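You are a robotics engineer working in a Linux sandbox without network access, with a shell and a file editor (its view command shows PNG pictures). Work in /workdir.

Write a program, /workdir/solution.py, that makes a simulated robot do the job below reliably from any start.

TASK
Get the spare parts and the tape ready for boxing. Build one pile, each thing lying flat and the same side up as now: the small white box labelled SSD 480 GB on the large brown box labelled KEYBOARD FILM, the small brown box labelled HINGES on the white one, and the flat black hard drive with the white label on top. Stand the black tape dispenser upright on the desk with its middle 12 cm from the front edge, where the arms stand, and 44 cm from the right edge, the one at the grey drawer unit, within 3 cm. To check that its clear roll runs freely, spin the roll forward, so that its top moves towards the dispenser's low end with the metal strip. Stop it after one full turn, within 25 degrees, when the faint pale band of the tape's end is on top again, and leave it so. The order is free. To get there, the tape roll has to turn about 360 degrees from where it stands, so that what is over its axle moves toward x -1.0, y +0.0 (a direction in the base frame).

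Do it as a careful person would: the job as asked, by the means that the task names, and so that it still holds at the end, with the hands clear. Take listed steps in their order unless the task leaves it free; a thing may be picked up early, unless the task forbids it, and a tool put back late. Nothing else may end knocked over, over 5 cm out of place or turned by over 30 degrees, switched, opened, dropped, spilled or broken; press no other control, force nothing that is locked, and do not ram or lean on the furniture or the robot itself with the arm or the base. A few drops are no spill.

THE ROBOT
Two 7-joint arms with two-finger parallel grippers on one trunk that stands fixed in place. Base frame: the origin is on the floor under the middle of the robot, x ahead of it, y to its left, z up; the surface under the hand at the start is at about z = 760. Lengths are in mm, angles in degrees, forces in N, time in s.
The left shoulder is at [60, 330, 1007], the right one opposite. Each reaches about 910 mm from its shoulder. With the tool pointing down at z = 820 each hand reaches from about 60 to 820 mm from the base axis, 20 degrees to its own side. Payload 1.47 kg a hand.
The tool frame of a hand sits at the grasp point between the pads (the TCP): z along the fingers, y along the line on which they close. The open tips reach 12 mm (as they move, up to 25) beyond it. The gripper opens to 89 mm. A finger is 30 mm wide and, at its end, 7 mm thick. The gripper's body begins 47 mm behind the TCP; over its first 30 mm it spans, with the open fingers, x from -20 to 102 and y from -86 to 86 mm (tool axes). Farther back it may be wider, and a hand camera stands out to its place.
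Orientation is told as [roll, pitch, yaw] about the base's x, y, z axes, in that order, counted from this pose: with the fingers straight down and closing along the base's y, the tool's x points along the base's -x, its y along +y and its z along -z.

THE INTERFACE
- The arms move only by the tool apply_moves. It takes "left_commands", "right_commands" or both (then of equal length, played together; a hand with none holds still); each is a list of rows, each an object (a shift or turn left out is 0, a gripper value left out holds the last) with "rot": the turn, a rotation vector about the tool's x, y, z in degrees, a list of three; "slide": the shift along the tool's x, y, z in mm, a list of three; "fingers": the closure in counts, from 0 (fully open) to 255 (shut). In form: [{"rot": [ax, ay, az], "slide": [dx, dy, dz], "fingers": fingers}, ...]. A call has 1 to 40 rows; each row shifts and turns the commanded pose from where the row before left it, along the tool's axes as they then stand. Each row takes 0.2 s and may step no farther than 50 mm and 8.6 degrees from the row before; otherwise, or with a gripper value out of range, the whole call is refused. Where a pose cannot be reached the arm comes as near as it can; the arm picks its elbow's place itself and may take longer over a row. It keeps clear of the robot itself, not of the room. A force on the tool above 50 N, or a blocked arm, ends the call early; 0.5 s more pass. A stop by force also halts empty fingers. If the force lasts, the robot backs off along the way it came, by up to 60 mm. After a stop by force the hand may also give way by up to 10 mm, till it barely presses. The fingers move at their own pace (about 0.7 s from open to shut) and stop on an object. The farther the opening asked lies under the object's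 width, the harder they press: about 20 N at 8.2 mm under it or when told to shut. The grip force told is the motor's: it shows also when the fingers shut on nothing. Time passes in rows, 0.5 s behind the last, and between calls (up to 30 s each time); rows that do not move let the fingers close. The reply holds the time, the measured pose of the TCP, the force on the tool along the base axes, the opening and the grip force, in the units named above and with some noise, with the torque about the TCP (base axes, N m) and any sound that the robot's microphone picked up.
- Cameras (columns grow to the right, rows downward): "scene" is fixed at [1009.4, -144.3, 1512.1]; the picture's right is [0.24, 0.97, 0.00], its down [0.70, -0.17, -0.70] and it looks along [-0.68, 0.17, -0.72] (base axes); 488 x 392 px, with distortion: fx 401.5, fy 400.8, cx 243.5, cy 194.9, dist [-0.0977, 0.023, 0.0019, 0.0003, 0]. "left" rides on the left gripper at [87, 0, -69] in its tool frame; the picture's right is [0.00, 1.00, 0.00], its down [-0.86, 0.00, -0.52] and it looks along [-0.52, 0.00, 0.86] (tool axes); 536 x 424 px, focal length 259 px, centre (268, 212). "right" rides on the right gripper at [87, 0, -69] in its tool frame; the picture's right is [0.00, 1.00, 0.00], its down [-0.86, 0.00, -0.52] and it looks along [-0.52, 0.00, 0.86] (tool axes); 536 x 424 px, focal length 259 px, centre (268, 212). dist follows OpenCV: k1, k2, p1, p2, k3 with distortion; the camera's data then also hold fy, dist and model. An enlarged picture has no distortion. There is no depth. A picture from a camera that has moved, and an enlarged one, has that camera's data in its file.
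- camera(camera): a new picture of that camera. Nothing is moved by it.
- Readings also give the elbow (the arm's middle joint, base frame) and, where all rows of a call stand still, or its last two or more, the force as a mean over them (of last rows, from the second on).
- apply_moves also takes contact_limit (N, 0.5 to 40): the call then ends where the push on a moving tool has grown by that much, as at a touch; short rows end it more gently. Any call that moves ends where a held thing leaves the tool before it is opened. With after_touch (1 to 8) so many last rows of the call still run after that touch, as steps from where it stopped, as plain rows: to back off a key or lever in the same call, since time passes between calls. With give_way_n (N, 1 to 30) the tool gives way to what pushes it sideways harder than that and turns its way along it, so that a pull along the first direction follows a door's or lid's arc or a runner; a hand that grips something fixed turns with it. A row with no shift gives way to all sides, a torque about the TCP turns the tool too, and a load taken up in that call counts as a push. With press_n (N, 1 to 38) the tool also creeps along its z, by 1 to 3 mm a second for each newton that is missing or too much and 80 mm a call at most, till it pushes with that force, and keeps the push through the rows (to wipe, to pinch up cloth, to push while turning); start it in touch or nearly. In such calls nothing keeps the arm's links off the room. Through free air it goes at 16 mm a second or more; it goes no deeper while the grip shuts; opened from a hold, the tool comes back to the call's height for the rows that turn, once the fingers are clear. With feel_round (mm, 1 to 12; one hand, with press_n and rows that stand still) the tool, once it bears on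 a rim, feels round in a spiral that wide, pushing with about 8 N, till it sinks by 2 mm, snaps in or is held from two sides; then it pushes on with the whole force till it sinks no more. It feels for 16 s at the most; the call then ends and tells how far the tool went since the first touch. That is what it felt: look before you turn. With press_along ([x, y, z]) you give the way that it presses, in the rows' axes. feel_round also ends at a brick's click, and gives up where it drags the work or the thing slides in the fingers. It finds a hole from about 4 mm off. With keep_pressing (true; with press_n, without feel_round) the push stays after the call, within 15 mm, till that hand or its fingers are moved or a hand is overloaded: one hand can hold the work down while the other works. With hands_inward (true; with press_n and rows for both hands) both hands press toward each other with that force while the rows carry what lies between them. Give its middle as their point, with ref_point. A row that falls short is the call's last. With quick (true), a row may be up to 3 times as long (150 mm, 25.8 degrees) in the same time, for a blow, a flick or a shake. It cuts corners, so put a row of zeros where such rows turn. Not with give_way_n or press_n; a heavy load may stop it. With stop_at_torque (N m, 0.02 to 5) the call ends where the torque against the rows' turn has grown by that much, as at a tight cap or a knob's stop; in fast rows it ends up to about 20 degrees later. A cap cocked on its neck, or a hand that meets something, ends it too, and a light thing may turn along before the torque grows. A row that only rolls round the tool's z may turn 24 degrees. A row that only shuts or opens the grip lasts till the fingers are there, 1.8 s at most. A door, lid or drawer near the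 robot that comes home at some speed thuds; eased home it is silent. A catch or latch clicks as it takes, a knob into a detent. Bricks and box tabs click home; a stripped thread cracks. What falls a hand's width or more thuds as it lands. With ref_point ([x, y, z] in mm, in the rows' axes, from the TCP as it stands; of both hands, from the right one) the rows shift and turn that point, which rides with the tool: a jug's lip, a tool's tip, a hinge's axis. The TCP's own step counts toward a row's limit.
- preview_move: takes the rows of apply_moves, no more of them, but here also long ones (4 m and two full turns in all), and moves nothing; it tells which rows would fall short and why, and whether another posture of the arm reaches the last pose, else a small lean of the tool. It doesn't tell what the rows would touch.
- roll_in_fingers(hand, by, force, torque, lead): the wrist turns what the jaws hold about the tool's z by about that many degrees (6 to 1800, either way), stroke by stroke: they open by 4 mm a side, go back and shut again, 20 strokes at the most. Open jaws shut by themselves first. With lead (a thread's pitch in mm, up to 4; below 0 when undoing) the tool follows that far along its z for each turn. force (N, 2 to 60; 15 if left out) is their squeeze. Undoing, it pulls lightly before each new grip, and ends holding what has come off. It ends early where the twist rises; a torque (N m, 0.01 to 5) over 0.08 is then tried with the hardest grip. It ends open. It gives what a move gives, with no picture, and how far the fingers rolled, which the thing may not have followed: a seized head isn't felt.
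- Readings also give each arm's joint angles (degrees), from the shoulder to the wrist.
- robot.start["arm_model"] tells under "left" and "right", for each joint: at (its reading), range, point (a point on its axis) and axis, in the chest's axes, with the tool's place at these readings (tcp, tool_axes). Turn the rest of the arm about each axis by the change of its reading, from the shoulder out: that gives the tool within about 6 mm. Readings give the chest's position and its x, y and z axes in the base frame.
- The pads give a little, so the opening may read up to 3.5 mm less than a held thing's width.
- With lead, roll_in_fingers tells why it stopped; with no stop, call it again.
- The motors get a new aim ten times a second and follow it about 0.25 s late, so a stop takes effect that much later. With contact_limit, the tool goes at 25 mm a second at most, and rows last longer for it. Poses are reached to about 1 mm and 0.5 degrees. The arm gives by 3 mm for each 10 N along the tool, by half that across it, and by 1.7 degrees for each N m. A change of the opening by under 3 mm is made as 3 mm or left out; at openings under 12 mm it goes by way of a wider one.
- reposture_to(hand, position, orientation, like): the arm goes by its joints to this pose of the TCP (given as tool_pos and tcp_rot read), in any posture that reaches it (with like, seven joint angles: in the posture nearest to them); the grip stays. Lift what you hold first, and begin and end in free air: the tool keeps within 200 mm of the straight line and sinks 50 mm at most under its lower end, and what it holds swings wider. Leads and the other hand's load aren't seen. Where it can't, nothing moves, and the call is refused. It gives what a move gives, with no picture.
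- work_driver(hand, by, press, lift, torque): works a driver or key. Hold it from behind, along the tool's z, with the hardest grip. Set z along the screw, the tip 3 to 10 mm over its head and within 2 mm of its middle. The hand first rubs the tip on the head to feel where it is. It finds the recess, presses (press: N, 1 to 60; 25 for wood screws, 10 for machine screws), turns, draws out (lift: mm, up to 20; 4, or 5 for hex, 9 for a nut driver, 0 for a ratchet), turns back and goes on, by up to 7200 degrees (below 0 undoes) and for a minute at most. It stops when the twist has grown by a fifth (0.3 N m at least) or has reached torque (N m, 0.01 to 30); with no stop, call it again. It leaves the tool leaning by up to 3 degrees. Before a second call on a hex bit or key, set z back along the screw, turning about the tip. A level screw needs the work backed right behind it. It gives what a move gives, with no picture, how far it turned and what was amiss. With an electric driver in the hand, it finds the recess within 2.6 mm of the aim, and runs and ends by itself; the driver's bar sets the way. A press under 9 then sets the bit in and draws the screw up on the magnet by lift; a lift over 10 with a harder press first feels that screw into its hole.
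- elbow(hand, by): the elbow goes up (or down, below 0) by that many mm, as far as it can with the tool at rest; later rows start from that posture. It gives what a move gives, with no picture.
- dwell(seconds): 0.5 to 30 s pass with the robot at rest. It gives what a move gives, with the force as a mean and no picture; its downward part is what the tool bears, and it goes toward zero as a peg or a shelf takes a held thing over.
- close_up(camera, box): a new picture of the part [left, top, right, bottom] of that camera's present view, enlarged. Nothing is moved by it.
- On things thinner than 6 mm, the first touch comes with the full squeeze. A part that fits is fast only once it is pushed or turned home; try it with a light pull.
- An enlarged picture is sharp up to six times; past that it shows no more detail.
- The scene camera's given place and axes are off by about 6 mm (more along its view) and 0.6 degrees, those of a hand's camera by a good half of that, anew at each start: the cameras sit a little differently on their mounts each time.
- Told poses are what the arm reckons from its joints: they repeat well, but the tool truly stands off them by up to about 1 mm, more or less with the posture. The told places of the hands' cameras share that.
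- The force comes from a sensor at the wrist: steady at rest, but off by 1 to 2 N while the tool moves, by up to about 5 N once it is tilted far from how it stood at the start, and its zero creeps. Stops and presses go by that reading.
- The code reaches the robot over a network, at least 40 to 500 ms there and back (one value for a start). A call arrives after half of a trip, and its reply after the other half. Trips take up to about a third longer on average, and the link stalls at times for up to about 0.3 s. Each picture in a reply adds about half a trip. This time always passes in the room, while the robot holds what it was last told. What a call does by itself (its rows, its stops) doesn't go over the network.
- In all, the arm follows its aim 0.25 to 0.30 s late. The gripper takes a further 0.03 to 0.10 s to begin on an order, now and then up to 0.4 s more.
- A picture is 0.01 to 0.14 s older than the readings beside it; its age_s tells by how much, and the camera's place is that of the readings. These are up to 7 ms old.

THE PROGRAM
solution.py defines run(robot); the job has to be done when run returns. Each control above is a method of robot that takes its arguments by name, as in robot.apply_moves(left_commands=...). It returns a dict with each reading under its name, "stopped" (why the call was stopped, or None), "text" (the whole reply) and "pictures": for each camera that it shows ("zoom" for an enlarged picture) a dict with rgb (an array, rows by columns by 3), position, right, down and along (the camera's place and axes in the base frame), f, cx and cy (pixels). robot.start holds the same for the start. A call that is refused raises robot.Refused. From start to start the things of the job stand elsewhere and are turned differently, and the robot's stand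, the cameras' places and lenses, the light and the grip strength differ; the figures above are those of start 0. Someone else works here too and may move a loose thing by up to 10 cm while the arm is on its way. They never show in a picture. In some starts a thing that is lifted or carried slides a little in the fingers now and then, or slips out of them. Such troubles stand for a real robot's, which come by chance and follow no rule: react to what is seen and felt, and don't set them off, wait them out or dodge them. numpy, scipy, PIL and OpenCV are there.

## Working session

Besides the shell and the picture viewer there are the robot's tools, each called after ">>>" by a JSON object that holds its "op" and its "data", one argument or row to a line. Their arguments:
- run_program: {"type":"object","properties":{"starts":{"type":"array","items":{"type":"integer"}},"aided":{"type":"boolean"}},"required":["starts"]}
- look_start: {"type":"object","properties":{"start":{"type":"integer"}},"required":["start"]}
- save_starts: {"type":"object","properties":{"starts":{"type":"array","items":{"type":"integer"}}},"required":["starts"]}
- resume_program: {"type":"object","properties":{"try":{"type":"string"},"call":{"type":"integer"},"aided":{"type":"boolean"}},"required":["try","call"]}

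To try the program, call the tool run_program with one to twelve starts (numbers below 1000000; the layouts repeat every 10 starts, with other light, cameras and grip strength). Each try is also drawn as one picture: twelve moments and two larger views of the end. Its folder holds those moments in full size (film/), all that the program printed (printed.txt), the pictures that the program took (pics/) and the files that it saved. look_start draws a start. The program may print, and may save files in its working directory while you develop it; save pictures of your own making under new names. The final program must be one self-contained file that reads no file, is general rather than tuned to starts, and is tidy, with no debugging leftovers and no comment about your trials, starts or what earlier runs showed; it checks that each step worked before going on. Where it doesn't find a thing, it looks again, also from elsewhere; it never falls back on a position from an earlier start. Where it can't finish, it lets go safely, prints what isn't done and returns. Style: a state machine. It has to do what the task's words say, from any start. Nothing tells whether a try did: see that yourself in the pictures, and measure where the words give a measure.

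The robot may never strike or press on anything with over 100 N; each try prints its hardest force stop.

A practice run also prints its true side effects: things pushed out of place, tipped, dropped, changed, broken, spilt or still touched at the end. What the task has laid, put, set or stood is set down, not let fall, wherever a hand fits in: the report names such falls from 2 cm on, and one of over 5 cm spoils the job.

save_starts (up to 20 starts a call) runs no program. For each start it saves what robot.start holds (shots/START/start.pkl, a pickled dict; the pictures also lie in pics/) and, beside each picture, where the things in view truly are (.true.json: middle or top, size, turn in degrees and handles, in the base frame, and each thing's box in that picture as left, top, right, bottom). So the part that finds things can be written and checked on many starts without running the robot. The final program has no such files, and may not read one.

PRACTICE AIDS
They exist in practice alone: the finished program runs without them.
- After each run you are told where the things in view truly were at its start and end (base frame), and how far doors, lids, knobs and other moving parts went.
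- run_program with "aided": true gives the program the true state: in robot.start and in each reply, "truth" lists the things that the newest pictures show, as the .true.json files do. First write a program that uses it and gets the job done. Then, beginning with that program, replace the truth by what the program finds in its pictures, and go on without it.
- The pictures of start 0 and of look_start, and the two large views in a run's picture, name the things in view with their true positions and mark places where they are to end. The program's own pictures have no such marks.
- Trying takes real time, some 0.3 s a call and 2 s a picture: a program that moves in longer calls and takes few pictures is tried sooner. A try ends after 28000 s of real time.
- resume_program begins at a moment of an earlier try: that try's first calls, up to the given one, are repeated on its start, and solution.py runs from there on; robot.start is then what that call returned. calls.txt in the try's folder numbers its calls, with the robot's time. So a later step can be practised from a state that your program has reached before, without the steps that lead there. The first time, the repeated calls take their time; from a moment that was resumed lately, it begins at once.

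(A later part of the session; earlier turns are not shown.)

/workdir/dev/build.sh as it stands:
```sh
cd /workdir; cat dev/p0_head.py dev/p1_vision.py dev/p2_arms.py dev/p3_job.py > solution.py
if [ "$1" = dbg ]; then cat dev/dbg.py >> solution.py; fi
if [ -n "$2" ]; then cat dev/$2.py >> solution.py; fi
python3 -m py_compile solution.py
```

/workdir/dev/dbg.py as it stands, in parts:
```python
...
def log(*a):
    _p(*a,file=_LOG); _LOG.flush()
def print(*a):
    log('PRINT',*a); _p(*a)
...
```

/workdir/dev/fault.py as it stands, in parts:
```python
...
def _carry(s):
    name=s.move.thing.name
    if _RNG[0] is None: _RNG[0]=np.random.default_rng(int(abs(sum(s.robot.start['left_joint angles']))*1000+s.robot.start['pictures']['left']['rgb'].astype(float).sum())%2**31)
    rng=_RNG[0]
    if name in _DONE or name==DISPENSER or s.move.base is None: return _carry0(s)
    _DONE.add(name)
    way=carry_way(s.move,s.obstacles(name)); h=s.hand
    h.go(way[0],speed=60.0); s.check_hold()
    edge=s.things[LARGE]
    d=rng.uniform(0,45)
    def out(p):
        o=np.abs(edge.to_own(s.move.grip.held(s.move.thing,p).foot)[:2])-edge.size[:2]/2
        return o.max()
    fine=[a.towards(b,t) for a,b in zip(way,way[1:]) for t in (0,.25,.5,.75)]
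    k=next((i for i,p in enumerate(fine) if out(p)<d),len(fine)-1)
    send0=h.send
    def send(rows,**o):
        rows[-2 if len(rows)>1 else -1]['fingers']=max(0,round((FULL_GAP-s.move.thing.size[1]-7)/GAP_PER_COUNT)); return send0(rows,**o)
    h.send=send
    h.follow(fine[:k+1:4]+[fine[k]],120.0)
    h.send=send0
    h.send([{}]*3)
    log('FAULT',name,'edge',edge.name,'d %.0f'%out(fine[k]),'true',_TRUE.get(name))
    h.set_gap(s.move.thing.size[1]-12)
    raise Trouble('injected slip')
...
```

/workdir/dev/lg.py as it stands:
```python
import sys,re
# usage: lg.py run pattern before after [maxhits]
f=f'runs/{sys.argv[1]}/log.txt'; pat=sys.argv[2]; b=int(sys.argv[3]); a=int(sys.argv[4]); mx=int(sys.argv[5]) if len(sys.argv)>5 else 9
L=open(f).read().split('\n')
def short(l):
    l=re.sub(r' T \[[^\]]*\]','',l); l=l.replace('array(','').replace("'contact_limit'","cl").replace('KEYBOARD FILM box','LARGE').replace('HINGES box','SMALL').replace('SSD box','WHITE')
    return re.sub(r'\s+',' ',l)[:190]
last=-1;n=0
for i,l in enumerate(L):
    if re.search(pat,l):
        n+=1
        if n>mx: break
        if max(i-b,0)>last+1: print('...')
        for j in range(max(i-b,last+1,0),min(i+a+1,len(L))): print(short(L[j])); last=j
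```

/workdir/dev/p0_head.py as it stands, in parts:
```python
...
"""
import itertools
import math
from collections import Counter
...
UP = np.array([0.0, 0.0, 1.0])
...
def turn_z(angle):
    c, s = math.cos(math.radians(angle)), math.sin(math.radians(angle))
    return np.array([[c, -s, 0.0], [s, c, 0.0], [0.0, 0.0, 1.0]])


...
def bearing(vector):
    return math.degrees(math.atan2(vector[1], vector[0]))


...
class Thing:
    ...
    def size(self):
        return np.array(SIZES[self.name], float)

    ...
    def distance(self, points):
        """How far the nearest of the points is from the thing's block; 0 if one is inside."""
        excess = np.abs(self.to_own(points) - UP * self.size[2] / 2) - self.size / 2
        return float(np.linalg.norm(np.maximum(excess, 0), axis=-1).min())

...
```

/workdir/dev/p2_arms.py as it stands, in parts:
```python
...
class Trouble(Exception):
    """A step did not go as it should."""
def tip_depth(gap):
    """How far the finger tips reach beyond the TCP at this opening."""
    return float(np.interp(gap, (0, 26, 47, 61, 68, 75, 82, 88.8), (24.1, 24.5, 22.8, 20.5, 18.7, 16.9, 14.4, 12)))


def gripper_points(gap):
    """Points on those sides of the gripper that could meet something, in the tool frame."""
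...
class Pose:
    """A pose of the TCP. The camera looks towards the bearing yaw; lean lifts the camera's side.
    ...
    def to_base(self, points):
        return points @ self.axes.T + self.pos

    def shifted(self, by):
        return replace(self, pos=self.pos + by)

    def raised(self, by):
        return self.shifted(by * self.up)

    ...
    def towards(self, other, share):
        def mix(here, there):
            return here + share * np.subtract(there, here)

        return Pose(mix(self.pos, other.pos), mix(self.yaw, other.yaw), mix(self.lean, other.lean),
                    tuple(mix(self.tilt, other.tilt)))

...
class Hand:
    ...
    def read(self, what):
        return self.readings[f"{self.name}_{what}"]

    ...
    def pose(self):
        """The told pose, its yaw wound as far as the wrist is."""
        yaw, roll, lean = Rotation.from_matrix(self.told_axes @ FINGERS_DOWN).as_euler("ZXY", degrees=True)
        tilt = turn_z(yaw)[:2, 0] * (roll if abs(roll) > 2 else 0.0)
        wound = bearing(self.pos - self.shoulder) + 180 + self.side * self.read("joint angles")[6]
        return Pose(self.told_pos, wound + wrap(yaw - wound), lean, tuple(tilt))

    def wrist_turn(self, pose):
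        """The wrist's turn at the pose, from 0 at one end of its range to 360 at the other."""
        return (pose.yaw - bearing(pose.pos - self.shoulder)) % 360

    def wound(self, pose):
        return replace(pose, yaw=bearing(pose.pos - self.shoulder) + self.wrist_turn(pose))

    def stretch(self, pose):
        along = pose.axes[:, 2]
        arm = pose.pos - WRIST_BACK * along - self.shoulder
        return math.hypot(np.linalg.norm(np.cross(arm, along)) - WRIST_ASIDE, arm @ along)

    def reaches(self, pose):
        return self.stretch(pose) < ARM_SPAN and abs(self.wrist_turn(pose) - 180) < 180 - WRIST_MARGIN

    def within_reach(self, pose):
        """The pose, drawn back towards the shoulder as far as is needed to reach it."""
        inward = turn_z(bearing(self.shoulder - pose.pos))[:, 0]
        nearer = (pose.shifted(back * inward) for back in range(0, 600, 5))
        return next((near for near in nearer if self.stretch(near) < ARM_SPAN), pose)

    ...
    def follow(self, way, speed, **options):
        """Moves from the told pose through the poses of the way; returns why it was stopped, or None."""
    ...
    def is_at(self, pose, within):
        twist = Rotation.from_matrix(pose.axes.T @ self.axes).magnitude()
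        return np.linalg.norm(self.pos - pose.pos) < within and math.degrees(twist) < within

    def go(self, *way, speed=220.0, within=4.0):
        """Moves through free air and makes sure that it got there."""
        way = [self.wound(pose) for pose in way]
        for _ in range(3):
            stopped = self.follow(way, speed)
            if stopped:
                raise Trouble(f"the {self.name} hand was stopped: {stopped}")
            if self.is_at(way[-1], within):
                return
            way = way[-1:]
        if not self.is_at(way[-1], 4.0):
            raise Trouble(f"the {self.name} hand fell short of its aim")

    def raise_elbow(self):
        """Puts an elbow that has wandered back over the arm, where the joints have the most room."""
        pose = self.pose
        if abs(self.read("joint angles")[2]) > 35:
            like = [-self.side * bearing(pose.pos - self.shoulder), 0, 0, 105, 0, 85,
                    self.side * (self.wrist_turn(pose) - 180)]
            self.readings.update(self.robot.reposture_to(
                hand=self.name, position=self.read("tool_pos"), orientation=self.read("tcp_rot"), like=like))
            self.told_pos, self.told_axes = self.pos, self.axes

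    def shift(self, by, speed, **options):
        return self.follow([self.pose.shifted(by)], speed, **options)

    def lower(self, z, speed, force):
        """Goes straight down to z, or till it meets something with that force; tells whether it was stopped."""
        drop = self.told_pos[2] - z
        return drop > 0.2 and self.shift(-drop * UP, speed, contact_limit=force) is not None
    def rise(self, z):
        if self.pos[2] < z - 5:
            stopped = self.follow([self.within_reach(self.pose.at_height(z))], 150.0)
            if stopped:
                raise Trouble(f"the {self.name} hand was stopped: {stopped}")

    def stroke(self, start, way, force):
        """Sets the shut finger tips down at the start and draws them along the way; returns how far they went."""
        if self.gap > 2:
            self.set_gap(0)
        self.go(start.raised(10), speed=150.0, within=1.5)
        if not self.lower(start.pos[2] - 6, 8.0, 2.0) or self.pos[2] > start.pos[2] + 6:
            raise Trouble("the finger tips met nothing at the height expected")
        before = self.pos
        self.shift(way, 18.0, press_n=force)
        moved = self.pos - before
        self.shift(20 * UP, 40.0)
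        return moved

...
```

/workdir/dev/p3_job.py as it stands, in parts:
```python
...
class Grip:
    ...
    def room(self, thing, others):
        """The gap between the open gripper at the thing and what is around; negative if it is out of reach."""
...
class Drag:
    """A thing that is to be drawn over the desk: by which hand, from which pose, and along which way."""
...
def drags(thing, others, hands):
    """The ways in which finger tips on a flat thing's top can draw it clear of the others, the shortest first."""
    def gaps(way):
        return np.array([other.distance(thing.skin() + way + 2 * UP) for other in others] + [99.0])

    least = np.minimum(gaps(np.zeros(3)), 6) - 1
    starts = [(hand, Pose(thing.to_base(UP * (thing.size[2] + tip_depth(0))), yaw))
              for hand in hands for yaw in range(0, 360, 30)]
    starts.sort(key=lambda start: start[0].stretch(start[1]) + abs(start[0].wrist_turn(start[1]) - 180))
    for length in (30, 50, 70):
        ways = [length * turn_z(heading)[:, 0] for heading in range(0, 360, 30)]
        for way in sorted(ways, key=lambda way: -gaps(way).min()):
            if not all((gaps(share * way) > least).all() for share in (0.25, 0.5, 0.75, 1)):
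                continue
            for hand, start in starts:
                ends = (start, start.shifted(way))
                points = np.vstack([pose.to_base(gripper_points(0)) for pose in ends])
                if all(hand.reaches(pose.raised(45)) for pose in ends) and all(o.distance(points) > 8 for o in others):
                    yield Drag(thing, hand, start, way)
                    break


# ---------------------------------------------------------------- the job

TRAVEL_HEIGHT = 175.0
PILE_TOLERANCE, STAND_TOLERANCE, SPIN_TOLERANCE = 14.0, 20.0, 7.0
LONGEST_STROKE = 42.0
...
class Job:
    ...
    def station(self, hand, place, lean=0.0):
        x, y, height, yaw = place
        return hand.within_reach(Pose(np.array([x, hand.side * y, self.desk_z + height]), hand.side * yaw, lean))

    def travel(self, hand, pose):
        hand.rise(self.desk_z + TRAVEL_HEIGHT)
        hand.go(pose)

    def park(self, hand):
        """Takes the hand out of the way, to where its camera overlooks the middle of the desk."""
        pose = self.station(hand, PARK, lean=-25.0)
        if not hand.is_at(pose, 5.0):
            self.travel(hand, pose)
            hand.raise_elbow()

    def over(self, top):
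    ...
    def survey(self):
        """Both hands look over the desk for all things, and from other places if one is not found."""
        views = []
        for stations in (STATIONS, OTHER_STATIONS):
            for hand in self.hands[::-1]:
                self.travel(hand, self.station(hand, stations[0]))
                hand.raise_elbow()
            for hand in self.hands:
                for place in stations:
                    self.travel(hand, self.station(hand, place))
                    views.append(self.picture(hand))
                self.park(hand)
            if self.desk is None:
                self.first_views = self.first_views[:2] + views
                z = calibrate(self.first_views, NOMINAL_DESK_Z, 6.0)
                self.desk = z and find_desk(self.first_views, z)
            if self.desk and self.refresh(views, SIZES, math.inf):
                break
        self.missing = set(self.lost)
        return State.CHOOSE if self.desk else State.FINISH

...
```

```bash
cd /workdir; for s in 60 61 62 63 64 65 66 67; do echo == $s; grep -E "FAULT|drag |PRINT [A-Z_]+:|TILT.*->|move .*" runs/012_start$s/log.txt | grep -vE "injected|TRUE" | sed 's/KEYBOARD FILM box/LARGE/; s/array//; s/  */ /g' | awk '/FAULT/{n=2} /FAULT|drag|PRINT/{print;next} n>0{print; n=0}' | cut -c1-135; done
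```

```text
== 60
FAULT SSD box edge LARGE d 44 true (([435., 123., 771.]), -173.0, 0)
 move hard drive [ 424.4 -326.1 760.1] -9 -> [ 442. -487. 760.1] 0 right 180 0.0 0.6 0 room 58.0 cpu 0.6
 drag SSD box [ 0. 30. 0.] left 150 cpu 0.2
FAULT HINGES box edge LARGE d 12 true (([460., 136., 797.]), -176.0, 90)
== 61
FAULT SSD box edge LARGE d 27 true (([574., 77., 771.]), -167.0, 0)
 move tape dispenser [ 565.5 -178.6 760.2] 0 -> [ 471.6 -298.2 760.2] 0 right 180 0.0 55.0 0 room 26.3 cpu 0.1
 drag SSD box [ 0. 30. 0.] left 150 cpu 0.4
FAULT HINGES box edge LARGE d -0 true (([564., 75., 797.]), -10.0, 90)
== 62
FAULT SSD box edge LARGE d 28 true (([547., 146., 797.]), 60.0, 22)
 move SSD box [546.8 144.1 786.1] 63 -> [584.6 -1.1 805.5] 92 right 180 0.0 1.0 24 room 17.4 cpu 0.1
FAULT HINGES box edge LARGE d 24 true (([472., 63., 800.]), 105.0, 42)
 move HINGES box [484.4 66.9 785. ] -75 -> [585. -0.3 827.5] 272 right 0 0.0 25.0 0 room 12.7 cpu 0.2
FAULT hard drive edge LARGE d 11 true (([ 491., -125., 764.]), 109.0, 0)
 move hard drive [ 494. -123.8 760.5] -72 -> [586.5 -0.3 867.5] 272 right 0 20.0 0.6 0 room 4.8 cpu 0.0
== 63
FAULT SSD box edge LARGE d 9 true (([603., 135., 771.]), -5.0, 0)
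 move tape dispenser [ 602.8 -197.9 760.2] 0 -> [ 519.7 -299.3 760.2] 0 right 180 0.0 55.0 0 room 82.2 cpu 0.0
 drag SSD box [ 0. 30. 0.] left 150 cpu 0.3
FAULT HINGES box edge LARGE d 14 true (([477., 135., 802.]), 112.0, 34)
 move HINGES box [480.9 123.5 784.9] -68 -> [595.4 24.6 827.2] 172 left 0 0.0 14.0 24 room 40.1 cpu 0.1
FAULT hard drive edge LARGE d 21 true (([530., -95., 764.]), 176.0, 0)
 drag hard drive [ -0. -30. 0.] right 90 cpu 0.3
 move hard drive [ 529.7 -125.1 760.2] -4 -> [596.1 22.8 867.2] 351 left 180 0.0 0.6 0 room 19.7 cpu 0.1
== 64
FAULT SSD box edge LARGE d 30 true (([583., 116., 814.]), -62.0, 2)
 move SSD box [583.7 115. 803.9] -62 -> [548.2 -30.2 805.6] 263 right 0 0.0 7.0 0 room 11.2 cpu 0.2
FAULT HINGES box edge LARGE d 12 true (([578., 107., 806.]), 128.0, 29)
 move HINGES box [578.2 97. 788.5] -55 -> [549.7 -29.7 827.6] 263 left 0 0.0 14.0 24 room 18.1 cpu 0.1
FAULT hard drive edge LARGE d 30 true (([ 459., -227., 764.]), 129.0, 180)
 move tape dispenser [ 697.2 -230.6 760.6] 0 -> [ 570.8 -299. 760.6] 0 right 180 0.0 55.0 0 room 92.6 cpu 0.0
PRINT STROKE_ROLL: the finger tips met nothing at the height expected
== 65
FAULT SSD box edge LARGE d 1 true (([644., 143., 802.]), 156.0, 33)
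 move SSD box [648.8 140.8 792.3] -24 -> [692.1 28.4 805. ] 247 right 0 0.0 1.0 8 room 10.7 cpu 0.1
PRINT APPROACH: the right hand fell short of its aim
FAULT HINGES box edge LARGE d 15 true (([597., 55., 816.]), -157.0, 46)
 move HINGES box [608.8 49. 800.9] 13 -> [692.3 28.4 827. ] 517 left 0 0.0 14.0 24 room 18.2 cpu 0.2
PRINT CHECK_PLACE: the left hand fell short of its aim
PRINT CARRY: the right hand was stopped: stopped in row 9 (right hand): the held thing left the tool; the commanded pose is now the mea
== 66
FAULT SSD box edge LARGE d 22 true (([612., 162., 800.]), -15.0, 25)
 move SSD box [613. 156.4 790.6] -17 -> [600.1 28.6 805.3] 36 left 180 0.0 12.0 0 room 15.1 cpu 0.1
FAULT HINGES box edge LARGE d 29 true (([539., 114., 780.]), 37.0, 0)
 move tape dispenser [ 658. -274.3 760.3] 0 -> [ 521.6 -346. 760.3] 0 right 180 0.0 55.0 0 room 99.0 cpu 0.0
 drag HINGES box [-15. 26. 0.] left 150 cpu 0.4
PRINT CARRY: the right hand was stopped: stopped in row 8 (right hand): the held thing left the tool; the commanded pose is now the mea
PRINT CARRY: the left hand was stopped: stopped in row 8 (left hand): the held thing left the tool; the commanded pose is now the measu
PRINT CHECK_PLACE: the left hand fell short of its aim
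== 67
FAULT SSD box edge LARGE d 35 true (([554., 256., 792.]), 9.0, 36)
 move SSD box [553.4 248.6 782. ] 9 -> [586.8 118.4 804.9] -19 left 180 0.0 12.0 8 room 6.4 cpu 0.1
FAULT HINGES box edge LARGE d 14 true (([438., 107., 803.]), 1.0, 38)
 move HINGES box [448.7 107.1 787. ] -2 -> [587.3 117.6 826.9] 161 left 0 0.0 14.0 24 room 38.7 cpu 0.2
FAULT hard drive edge LARGE d 15 true (([552., 23., 764.]), -18.0, 0)
 move tape dispenser [ 592.7 -185.3 759.9] 0 -> [ 471.1 -247.1 759.9] 0 right 180 0.0 55.0 0 room 99.0 cpu 0.0
```

```bash
cd /workdir; python3 dev/lg.py 012_start65 'fell short' 5 2; echo; python3 dev/lg.py 012_start66 'fell short' 7 1;echo; python3 dev/lg.py 012_start64 'met nothing' 7 8; echo; python3 dev/lg.py 012_start67 'FAULT hard' 0 22 | grep -v " mv "
```

```text
...
 move WHITE [651.8 140.8 792.3] -24 -> [692.1 28.4 805. ] 67 right 180 -15.0 1.0 8 room 15.1 cpu 0.1
STATE approach t 187.6
 mv r 30 t 189.1 [605.9, 147.0, 936.4] [0.8, -27.1, -37.3] F [0.0, -0.2, -0.4] gap 88.7 0.2 q [ 45 69 28 20 -54 93 -89] 
 mv r 28 t 190.1 [603.5, 147.2, 936.2] [0.8, -27.2, -38.0] F [-0.3, 0.1, -0.1] gap 88.7 0.0 q [ 45 69 28 21 -53 93 -88] 
 mv r 28 t 191.2 [601.1, 146.9, 935.3] [0.9, -27.2, -39.0] F [-0.2, -0.1, -0.1] gap 88.7 0.1 q [ 46 68 28 21 -53 93 -87] 
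PRINT APPROACH: the right hand fell short of its aim
STATE recover t 191.2
 mv r 1 0 t 192.0 [601.1, 146.9, 935.3] [0.9, -27.2, -39.0] F [-0.2, -0.2, 0.0] gap 88.7 0.1 q [ 46 68 28 21 -53 93 -87] 
...
 mv l 2 t 353.8 [691.3, 29.2, 934.8] [-0.1, 24.1, 157.0] F [-0.1, 0.0, -0.6] gap 88.7 0.0 q [ 165 -45 -124 86 -51 48 31] 
 mv l 6 t 355.6 [661.4, 42.7, 974.9] [0.4, 1.3, 156.7] F [-0.1, -0.4, 0.3] gap 88.7 0.1 q [175 -68 -91 51 -72 102 25] 
 mv l 20 t 356.8 [660.5, 43.5, 975.0] [0.2, 1.1, 153.8] F [0.0, 0.0, -0.1] gap 88.7 0.0 q [175 -66 -94 52 -69 101 22] 
 mv l 19 t 357.8 [659.1, 43.8, 974.6] [-0.3, 1.1, 151.5] F [-0.2, -0.1, 0.0] gap 88.7 0.1 q [175 -66 -94 52 -69 101 20] 
 mv l 19 t 358.8 [657.9, 43.3, 975.0] [0.2, 0.6, 148.0] F [0.1, -0.1, 0.0] gap 88.7 0.0 q [175 -66 -93 52 -69 101 16] 
PRINT CHECK_PLACE: the left hand fell short of its aim
STATE recover t 358.8
 mv l 1 0 t 359.6 [658.0, 43.4, 975.1] [0.2, 0.6, 148.1] F [0.1, 0.0, 0.0] gap 88.7 0.0 q [175 -66 -93 52 -69 101 16] 

...
 mv l 5 t 387.1 [554.3, -124.0, 965.1] [0.0, 16.5, 179.8] F [-0.1, -0.3, -0.1] gap 88.9 0.1 q [ 27 34 27 77 -31 64 60] 
 mv l 1 0 t 388.0 [554.7, -123.9, 965.4] [0.1, 16.5, 179.8] F [-0.1, -0.2, -0.2] gap 88.9 0.1 q [ 27 34 27 77 -31 64 60] 
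STATE check_place t 388.0
 mv l 5 t 389.6 [570.9, -120.3, 936.1] [0.2, 0.2, 179.8] F [-0.2, -0.2, -0.2] gap 88.9 0.1 q [ 28 51 28 51 -22 82 50] 
 mv l 20 t 392.2 [548.6, -139.1, 935.0] [-0.2, -4.9, 135.1] F [0.2, -0.4, -0.2] gap 88.9 0.0 q [ 38 64 26 25 -23 99 4] 
 mv l 14 t 393.5 [541.9, -142.1, 934.0] [0.2, -5.7, 125.9] F [-0.1, -0.2, -0.1] gap 88.9 0.0 q [ 40 64 22 24 -20 100 -5] 
 mv l 13 t 394.8 [537.4, -143.3, 934.1] [0.0, -6.4, 118.9] F [0.0, -0.1, -0.2] gap 88.9 0.1 q [ 42 65 17 21 -17 101 -13] 
PRINT CHECK_PLACE: the left hand fell short of its aim
STATE recover t 394.8

...
 turned -2.0 true 0.0
STATE stroke_roll t 520.0
 mv r 1 255 t 522.4 [582.9, -299.0, 971.7] [0.1, 0.2, 179.6] F [0.4, -0.6, -0.2] gap 0.0 20.6 q [ -8 10 13 104 -3 66 6] 
 TRUE moved tape dispenser ([ 571., -299., 810.]), 0.0, 0) -> ([ 608., -226., 810.]), -3.0, 0)
 mv r 5 t 524.2 [595.3, -298.2, 896.5] [0.1, 0.2, 179.7] F [0.5, -0.5, -0.2] gap 0.0 20.2 q [ -8 17 12 108 -4 55 7] 
 TRUE moved tape dispenser ([ 608., -226., 810.]), -3.0, 0) -> ([ 614., -218., 810.]), -4.0, 0)
 mv r 11 {cl: 2.0} t 527.2 [594.9, -299.2, 880.2] [0.1, 0.2, 179.6] F [0.1, -0.4, -0.5] gap 0.0 20.2 q [ -8 18 12 109 -5 53 7] 
PRINT STROKE_ROLL: the finger tips met nothing at the height expected
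STATE recover t 527.2
 mv r 5 t 528.9 [595.2, -298.3, 965.9] [0.1, 0.3, 179.6] F [0.3, -0.6, -0.4] gap 0.0 20.3 q [ -8 13 12 102 -3 66 6] 
 mv r 1 0 t 530.7 [595.3, -298.3, 965.6] [0.1, 0.2, 179.6] F [0.3, -0.7, -0.4] gap 88.5 0.1 q [ -8 13 12 102 -3 66 6] 
STATE check_place t 530.7
 mv r 1 t 531.9 [571.0, -299.1, 971.2] [-0.1, -0.1, -179.8] F [0.2, -0.3, -0.2] gap 88.5 0.1 q [ -8 8 12 106 -2 66 5] 
 mv r 9 t 534.7 [634.1, -362.3, 971.6] [0.2, -15.1, 134.7] F [-0.4, -0.4, -0.6] gap 88.5 0.1 q [-10 32 5 71 7 89 38] 
 locate tape dispenser [ 614.2 -217.2 760.6] -4 err [0.2 0.8 1.1] 0.5 share 0.96 shift 92 views 2 # 74 cpu 0.6
STATE choose t 534.7

...
FAULT hard drive edge LARGE d 15 true ([552., 23., 764.]), -18.0, 0)
PRINT CARRY: injected slip
STATE recover t 361.3
STATE check_place t 365.0
 locate LARGE [588.3 119.1 759.9] -18 err [0.3 0.1 0.4] -0.4 share 0.94 shift 2 views 2 # 52 cpu 0.0
 locate hard drive [553.3 24.9 759.9] -18 err [ 1.3 1.9 -0.1] 0.0 share 1.00 shift 21 views 2 # 52 cpu 1.3
 locate SMALL [586.7 119.4 826.9] 160 err [-0.3 -0.6 -0.1] -0.5 share 0.94 shift 0 views 2 # 52 cpu 0.1
STATE choose t 370.2
 move tape dispenser [ 592.7 -185.3 759.9] 0 -> [ 471.1 -247.1 759.9] 0 right 180 0.0 55.0 0 room 99.0 cpu 0.0
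STATE approach t 370.2
 locate tape dispenser [ 593.2 -185.3 759.9] -0 err [0.2 0.7 0.4] -0.1 share 1.00 shift 0 views 1 # 53 cpu 0.0
 locate hard drive [552.3 21.9 759.9] -18 err [ 0.3 -1.1 -0.1] -0.5 share 1.00 shift 3 views 1 # 53 cpu 1.1
 locate tape dispenser [ 593.5 -185.6 759.9] -0 err [0.5 0.4 0.4] 0.0 share 1.00 shift 0 views 1 # 54 cpu 0.0
```

```bash
cd /workdir; cat > dev/t_slips.py <<'E'
import sys,re,glob,numpy as np
for f in sorted(sum((glob.glob(f'runs/{a}*/log.txt') for a in sys.argv[1:]),[])):
    L=open(f).read().split('\n'); n=0
    for i,l in enumerate(L):
        m=re.match(r'\s+move (.*?) (\[[^\]]*\]) \S+ -> (\[[^\]]*\])',l)
        if m: name=m.group(1); a,b=(np.array([float(x) for x in m.group(k)[1:-1].split()]) for k in (2,3))
        if l.startswith('STATE carry'): t0=float(l.split()[-1]); n+=1
        if re.match(r'PRINT (CARRY|SET_DOWN): (?!injected)',l):
            mv=next(x for x in L[i::-1] if ' mv ' in x); t,p=re.search(r't ([\d.]+) (\[[^\]]*\])',mv).groups(); p=np.array(eval(p))
            tr=next((x for x in L[i::-1][:8] if 'TRUE moved' in x),'').split('->')[-1].replace('array','')
            print(f.split('/')[1],name[:6],'dt %.1f'%(float(t)-t0),'gone %.0f left %.0f'%(np.linalg.norm(p[:2]-a[:2]),np.linalg.norm(p[:2]-b[:2])),tr,l[6:40])
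E
python3 dev/t_slips.py 008 010 011 012
```

```text
008_start31 hard d dt 5.8 gone 257 left 1  (([593., -28., 895.]), 11.0, 1) CARRY: the KEYBOARD FILM box is no
008_start32 SSD bo dt 6.4 gone 340 left 1  (([583.,   0., 833.]), 92.0, 1) CARRY: the KEYBOARD FILM box is no
008_start33 tape d dt 4.7 gone 101 left 30  (([ 563., -276.,  814.]), 10.0, 6) CARRY: the right hand was stopped:
008_start33 hard d dt 2.1 gone 1 left 250  CARRY: the left hand was stopped: 
010_start40 HINGES dt 4.4 gone 192 left 134  (([473., 176., 780.]), 177.0, 0) CARRY: the left hand was stopped: 
010_start47 hard d dt 4.5 gone 89 left 199  (([ 478., -130.,  764.]), 31.0, 0) CARRY: the right hand was stopped:
010_start47 tape d dt 5.7 gone 136 left 2  (([ 483., -248.,  810.]), 5.0, 0) CARRY: the right hand fell short o
010_start48 hard d dt 1.7 gone 1 left 257  CARRY: the left hand was stopped: 
011_start50 hard d dt 3.4 gone 116 left 45  (([ 431., -381.,  764.]), 173.0, 0) CARRY: the right hand was stopped:
011_start50 tape d dt 1.7 gone 1 left 137  CARRY: the tape dispenser does not
011_start53 HINGES dt 1.8 gone 2 left 186  (([589., 206., 780.]), -168.0, 180) CARRY: the left hand was stopped: 
012_start65 hard d dt 53.8 gone 11 left 279  (([ 551., -209.,  764.]), 237.0, 0) CARRY: the right hand was stopped:
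012_start66 hard d dt 37.3 gone 21 left 284  (([ 460., -226.,  764.]), 154.0, 0) CARRY: the right hand was stopped:
012_start66 hard d dt 4.3 gone 102 left 159  (([ 557., -160.,  764.]), 188.0, 0) CARRY: the left hand was stopped: 
```

```bash
cd /workdir; python3 - <<'E'
def sub(s,a,b):
    assert s.count(a)==1,(s.count(a),a); return s.replace(a,b)
def between(s,a,b): return s[s.index(a):s.index(b)]
p='dev/p2_arms.py'; s=open(p).read()
s=s.replace(between(s,'    def go(self','    def shift'),'''    def go(self, *way, speed=220.0, within=4.0):
        """Moves through free air and makes sure that it got there."""
        for _ in range(3):
            stopped = self.follow(way, speed)
            if stopped:
                raise Trouble(f"the {self.name} hand was stopped: {stopped}")
            if self.is_at(way[-1], within):
                return
            way = way[-1:]
        if not self.is_at(way[-1], 4.0):
            raise Trouble(f"the {self.name} hand fell short of its aim")

    def swing(self, pose):
        """A long move, on which the arm draws in wherever the turning hand would be out of reach."""
        start, end = self.pose, self.wound(pose)
        self.go(*(self.within_reach(start.towards(end, share)) for share in np.linspace(0.1, 1, 10)))

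    def tuck_elbow(self, z):
        """Rises to z and puts the elbow back over the arm, if it has wandered to where the joints lack room."""
        if abs(self.read("joint angles")[2]) > 40:
            self.rise(z)
            like = [-self.side * bearing(self.pos - self.shoulder), 0, 0, 105, 0, 85,
                    self.side * (self.wrist_turn(self.pose) - 180)]
            with contextlib.suppress(self.robot.Refused):
                self.readings.update(self.robot.reposture_to(
                    hand=self.name, position=self.read("tool_pos"), orientation=self.read("tcp_rot"), like=like))
                self.told_pos, self.told_axes = self.pos, self.axes

''')
s=sub(s,"self.go(start.raised(10), speed","self.go(self.wound(start.raised(10)), speed")
open(p,'w').write(s)
p='dev/p0_head.py'; s=open(p).read()
s=sub(s,"import itertools\n","import contextlib\nimport itertools\n")
open(p,'w').write(s)
p='dev/p3_job.py'; s=open(p).read()
s=sub(s,'''        hand.rise(self.desk_z + TRAVEL_HEIGHT)
        hand.go(pose)
''','''        hand.rise(self.desk_z + TRAVEL_HEIGHT)
        hand.tuck_elbow(self.desk_z + SWIVEL_HEIGHT)
        hand.swing(pose)
''')
s=sub(s,"            self.travel(hand, pose)\n            hand.raise_elbow()\n","            self.travel(hand, pose)\n")
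s=sub(s,'''            for hand in self.hands[::-1]:
                self.travel(hand, self.station(hand, stations[0]))
                hand.raise_elbow()
''','''            for hand in self.hands[::-1]:
                self.travel(hand, self.station(hand, stations[0]))
''')
s=sub(s,"TRAVEL_HEIGHT = 175.0\n","TRAVEL_HEIGHT, SWIVEL_HEIGHT = 175.0, 290.0\n")
s=sub(s,"            hand.go(pose)\n            if hand.lower","            hand.swing(pose)\n            if hand.lower")
s=s.replace(between(s,'''    least = np.minimum(gaps''','''# ---------------------------------------------------------------- the job'''),'''    def fits(hand, *poses):
        points = np.vstack([pose.to_base(gripper_points(0)) for pose in poses])
        return all(hand.reaches(pose.raised(45)) for pose in poses) and all(o.distance(points) > 6 for o in others)

    least = np.minimum(gaps(np.zeros(3)), 6) - 1
    for length in (30, 50, 70):
        ways = [length * turn_z(thing.yaw + heading)[:, 0] for heading in range(0, 360, 30)]
        for way in sorted(ways, key=lambda way: -gaps(way).min()):
            if all((gaps(share * way) > least).all() for share in (0.25, 0.5, 0.75, 1)):
                spot = thing.foot + 15 * way / length + UP * (thing.size[2] + tip_depth(0))
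                starts = [(hand, Pose(spot, thing.yaw + turn)) for hand in hands for turn in range(0, 360, 15)]
                starts.sort(key=lambda start: start[0].stretch(start[1]) + abs(start[0].wrist_turn(start[1]) - 180))
                yield from itertools.islice((Drag(thing, hand, start, way) for hand, start in starts
                                             if fits(hand, start, start.shifted(way))), 1)


''')
open(p,'w').write(s)
E
grep -n "\.go(" dev/p*.py
```

```text
dev/p2_arms.py:214:        self.go(start.raised(10), speed=150.0, within=1.5)
dev/p3_job.py:280:        hand.go(pose)
dev/p3_job.py:409:            hand.go(pose)
dev/p3_job.py:457:            hand.go(pose.raised(thing.size[2] - grip.tips + 12), speed=150.0, within=1.0 if close else 3.0)
dev/p3_job.py:521:            self.hand.go(*poses, speed=speed)
dev/p3_job.py:631:            hand.go(*(pose.raised(extra) for pose in carry_way(move, obstacles)), speed=100.0)Traceback (most recent call last):
  File "<stdin>", line 34, in <module>
  File "<stdin>", line 2, in sub
AssertionError: (0, 'self.go(start.raised(10), speed')
```

```bash
cd /workdir; cat > dev/ed.py <<'E'
class F:
    def __init__(s,p): s.p='/workdir/dev/'+p; s.s=open(s.p).read()
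    def sub(s,a,b):
        assert s.s.count(a)==1,(s.s.count(a),a); s.s=s.s.replace(a,b)
    def span(s,a,b,new):
        assert s.s.count(a)==1,(s.s.count(a),a); i=s.s.index(a); j=s.s.index(b,i); s.s=s.s[:i]+new+s.s[j:]
    def save(s): open(s.p,'w').write(s.s)
E
python3 - <<'E'
import sys; sys.path.insert(0,'dev'); from ed import F
a=F('p2_arms.py')
a.span('    def go(self','    def shift(self','''    def go(self, *way, speed=220.0, within=4.0):
        """Moves through free air and makes sure that it got there."""
        for _ in range(3):
            stopped = self.follow(way, speed)
            if stopped:
                raise Trouble(f"the {self.name} hand was stopped: {stopped}")
            if self.is_at(way[-1], within):
                return
            way = way[-1:]
        if not self.is_at(way[-1], 4.0):
            raise Trouble(f"the {self.name} hand fell short of its aim")

    def swing(self, pose):
        """A long move, on which the arm draws in wherever the turning hand would be out of reach."""
        start, end = self.pose, self.wound(pose)
        self.go(*(self.within_reach(start.towards(end, share)) for share in np.linspace(0.1, 1, 10)))

    def tuck_elbow(self, z):
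        """Rises to z and puts the elbow back over the arm, if it has wandered to where the joints lack room."""
        if abs(self.read("joint angles")[2]) > 40:
            self.rise(z)
            like = [-self.side * bearing(self.pos - self.shoulder), 0, 0, 105, 0, 85,
                    self.side * (self.wrist_turn(self.pose) - 180)]
            with contextlib.suppress(self.robot.Refused):
                self.readings.update(self.robot.reposture_to(
                    hand=self.name, position=self.read("tool_pos"), orientation=self.read("tcp_rot"), like=like))
                self.told_pos, self.told_axes = self.pos, self.axes

''')
a.sub("self.go(start.raised(10), speed","self.go(self.wound(start.raised(10)), speed")
h=F('p0_head.py'); h.sub("import itertools\n","import contextlib\nimport itertools\n")
j=F('p3_job.py')
j.sub('''        hand.rise(self.desk_z + TRAVEL_HEIGHT)
        hand.go(pose)
''','''        hand.rise(self.desk_z + TRAVEL_HEIGHT)
        hand.tuck_elbow(self.desk_z + SWIVEL_HEIGHT)
        hand.swing(pose)
''')
j.sub("            self.travel(hand, pose)\n            hand.raise_elbow()\n","            self.travel(hand, pose)\n")
j.sub("                hand.raise_elbow()\n","")
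j.sub("TRAVEL_HEIGHT = 175.0\n","TRAVEL_HEIGHT, SWIVEL_HEIGHT = 175.0, 290.0\n")
j.sub("            hand.go(pose)\n            if hand.lower","            hand.swing(pose)\n            if hand.lower")
j.span('    least = np.minimum(gaps','# ---------------------------------------------------------------- the job','''    def fits(hand, *poses):
        points = np.vstack([pose.to_base(gripper_points(0)) for pose in poses])
        return all(hand.reaches(pose.raised(45)) for pose in poses) and all(o.distance(points) > 6 for o in others)

    least = np.minimum(gaps(np.zeros(3)), 6) - 1
    for length in (30, 50, 70):
        ways = [length * turn_z(thing.yaw + heading)[:, 0] for heading in range(0, 360, 30)]
        for way in sorted(ways, key=lambda way: -gaps(way).min()):
            if all((gaps(share * way) > least).all() for share in (0.25, 0.5, 0.75, 1)):
                spot = thing.foot + 15 * way / length + UP * (thing.size[2] + tip_depth(0))
                starts = [(hand, Pose(spot, thing.yaw + turn)) for hand in hands for turn in range(0, 360, 15)]
                starts.sort(key=lambda start: start[0].stretch(start[1]) + abs(start[0].wrist_turn(start[1]) - 180))
                yield from itertools.islice((Drag(thing, hand, start, way) for hand, start in starts
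                                             if fits(hand, start, start.shifted(way))), 1)


''')
for f in (a,h,j): f.save()
E
sh dev/build.sh dbg fault
```

```text
(no output)
```

```bash
cd /workdir; sed -i 's/    d=rng.uniform(0,45)/    d=rng.uniform(-35,30) if name==DRIVE else rng.uniform(15,50) if name==SMALL else rng.uniform(-10,35)/' dev/fault.py; sh dev/build.sh dbg fault
```

```text
(no output)
```

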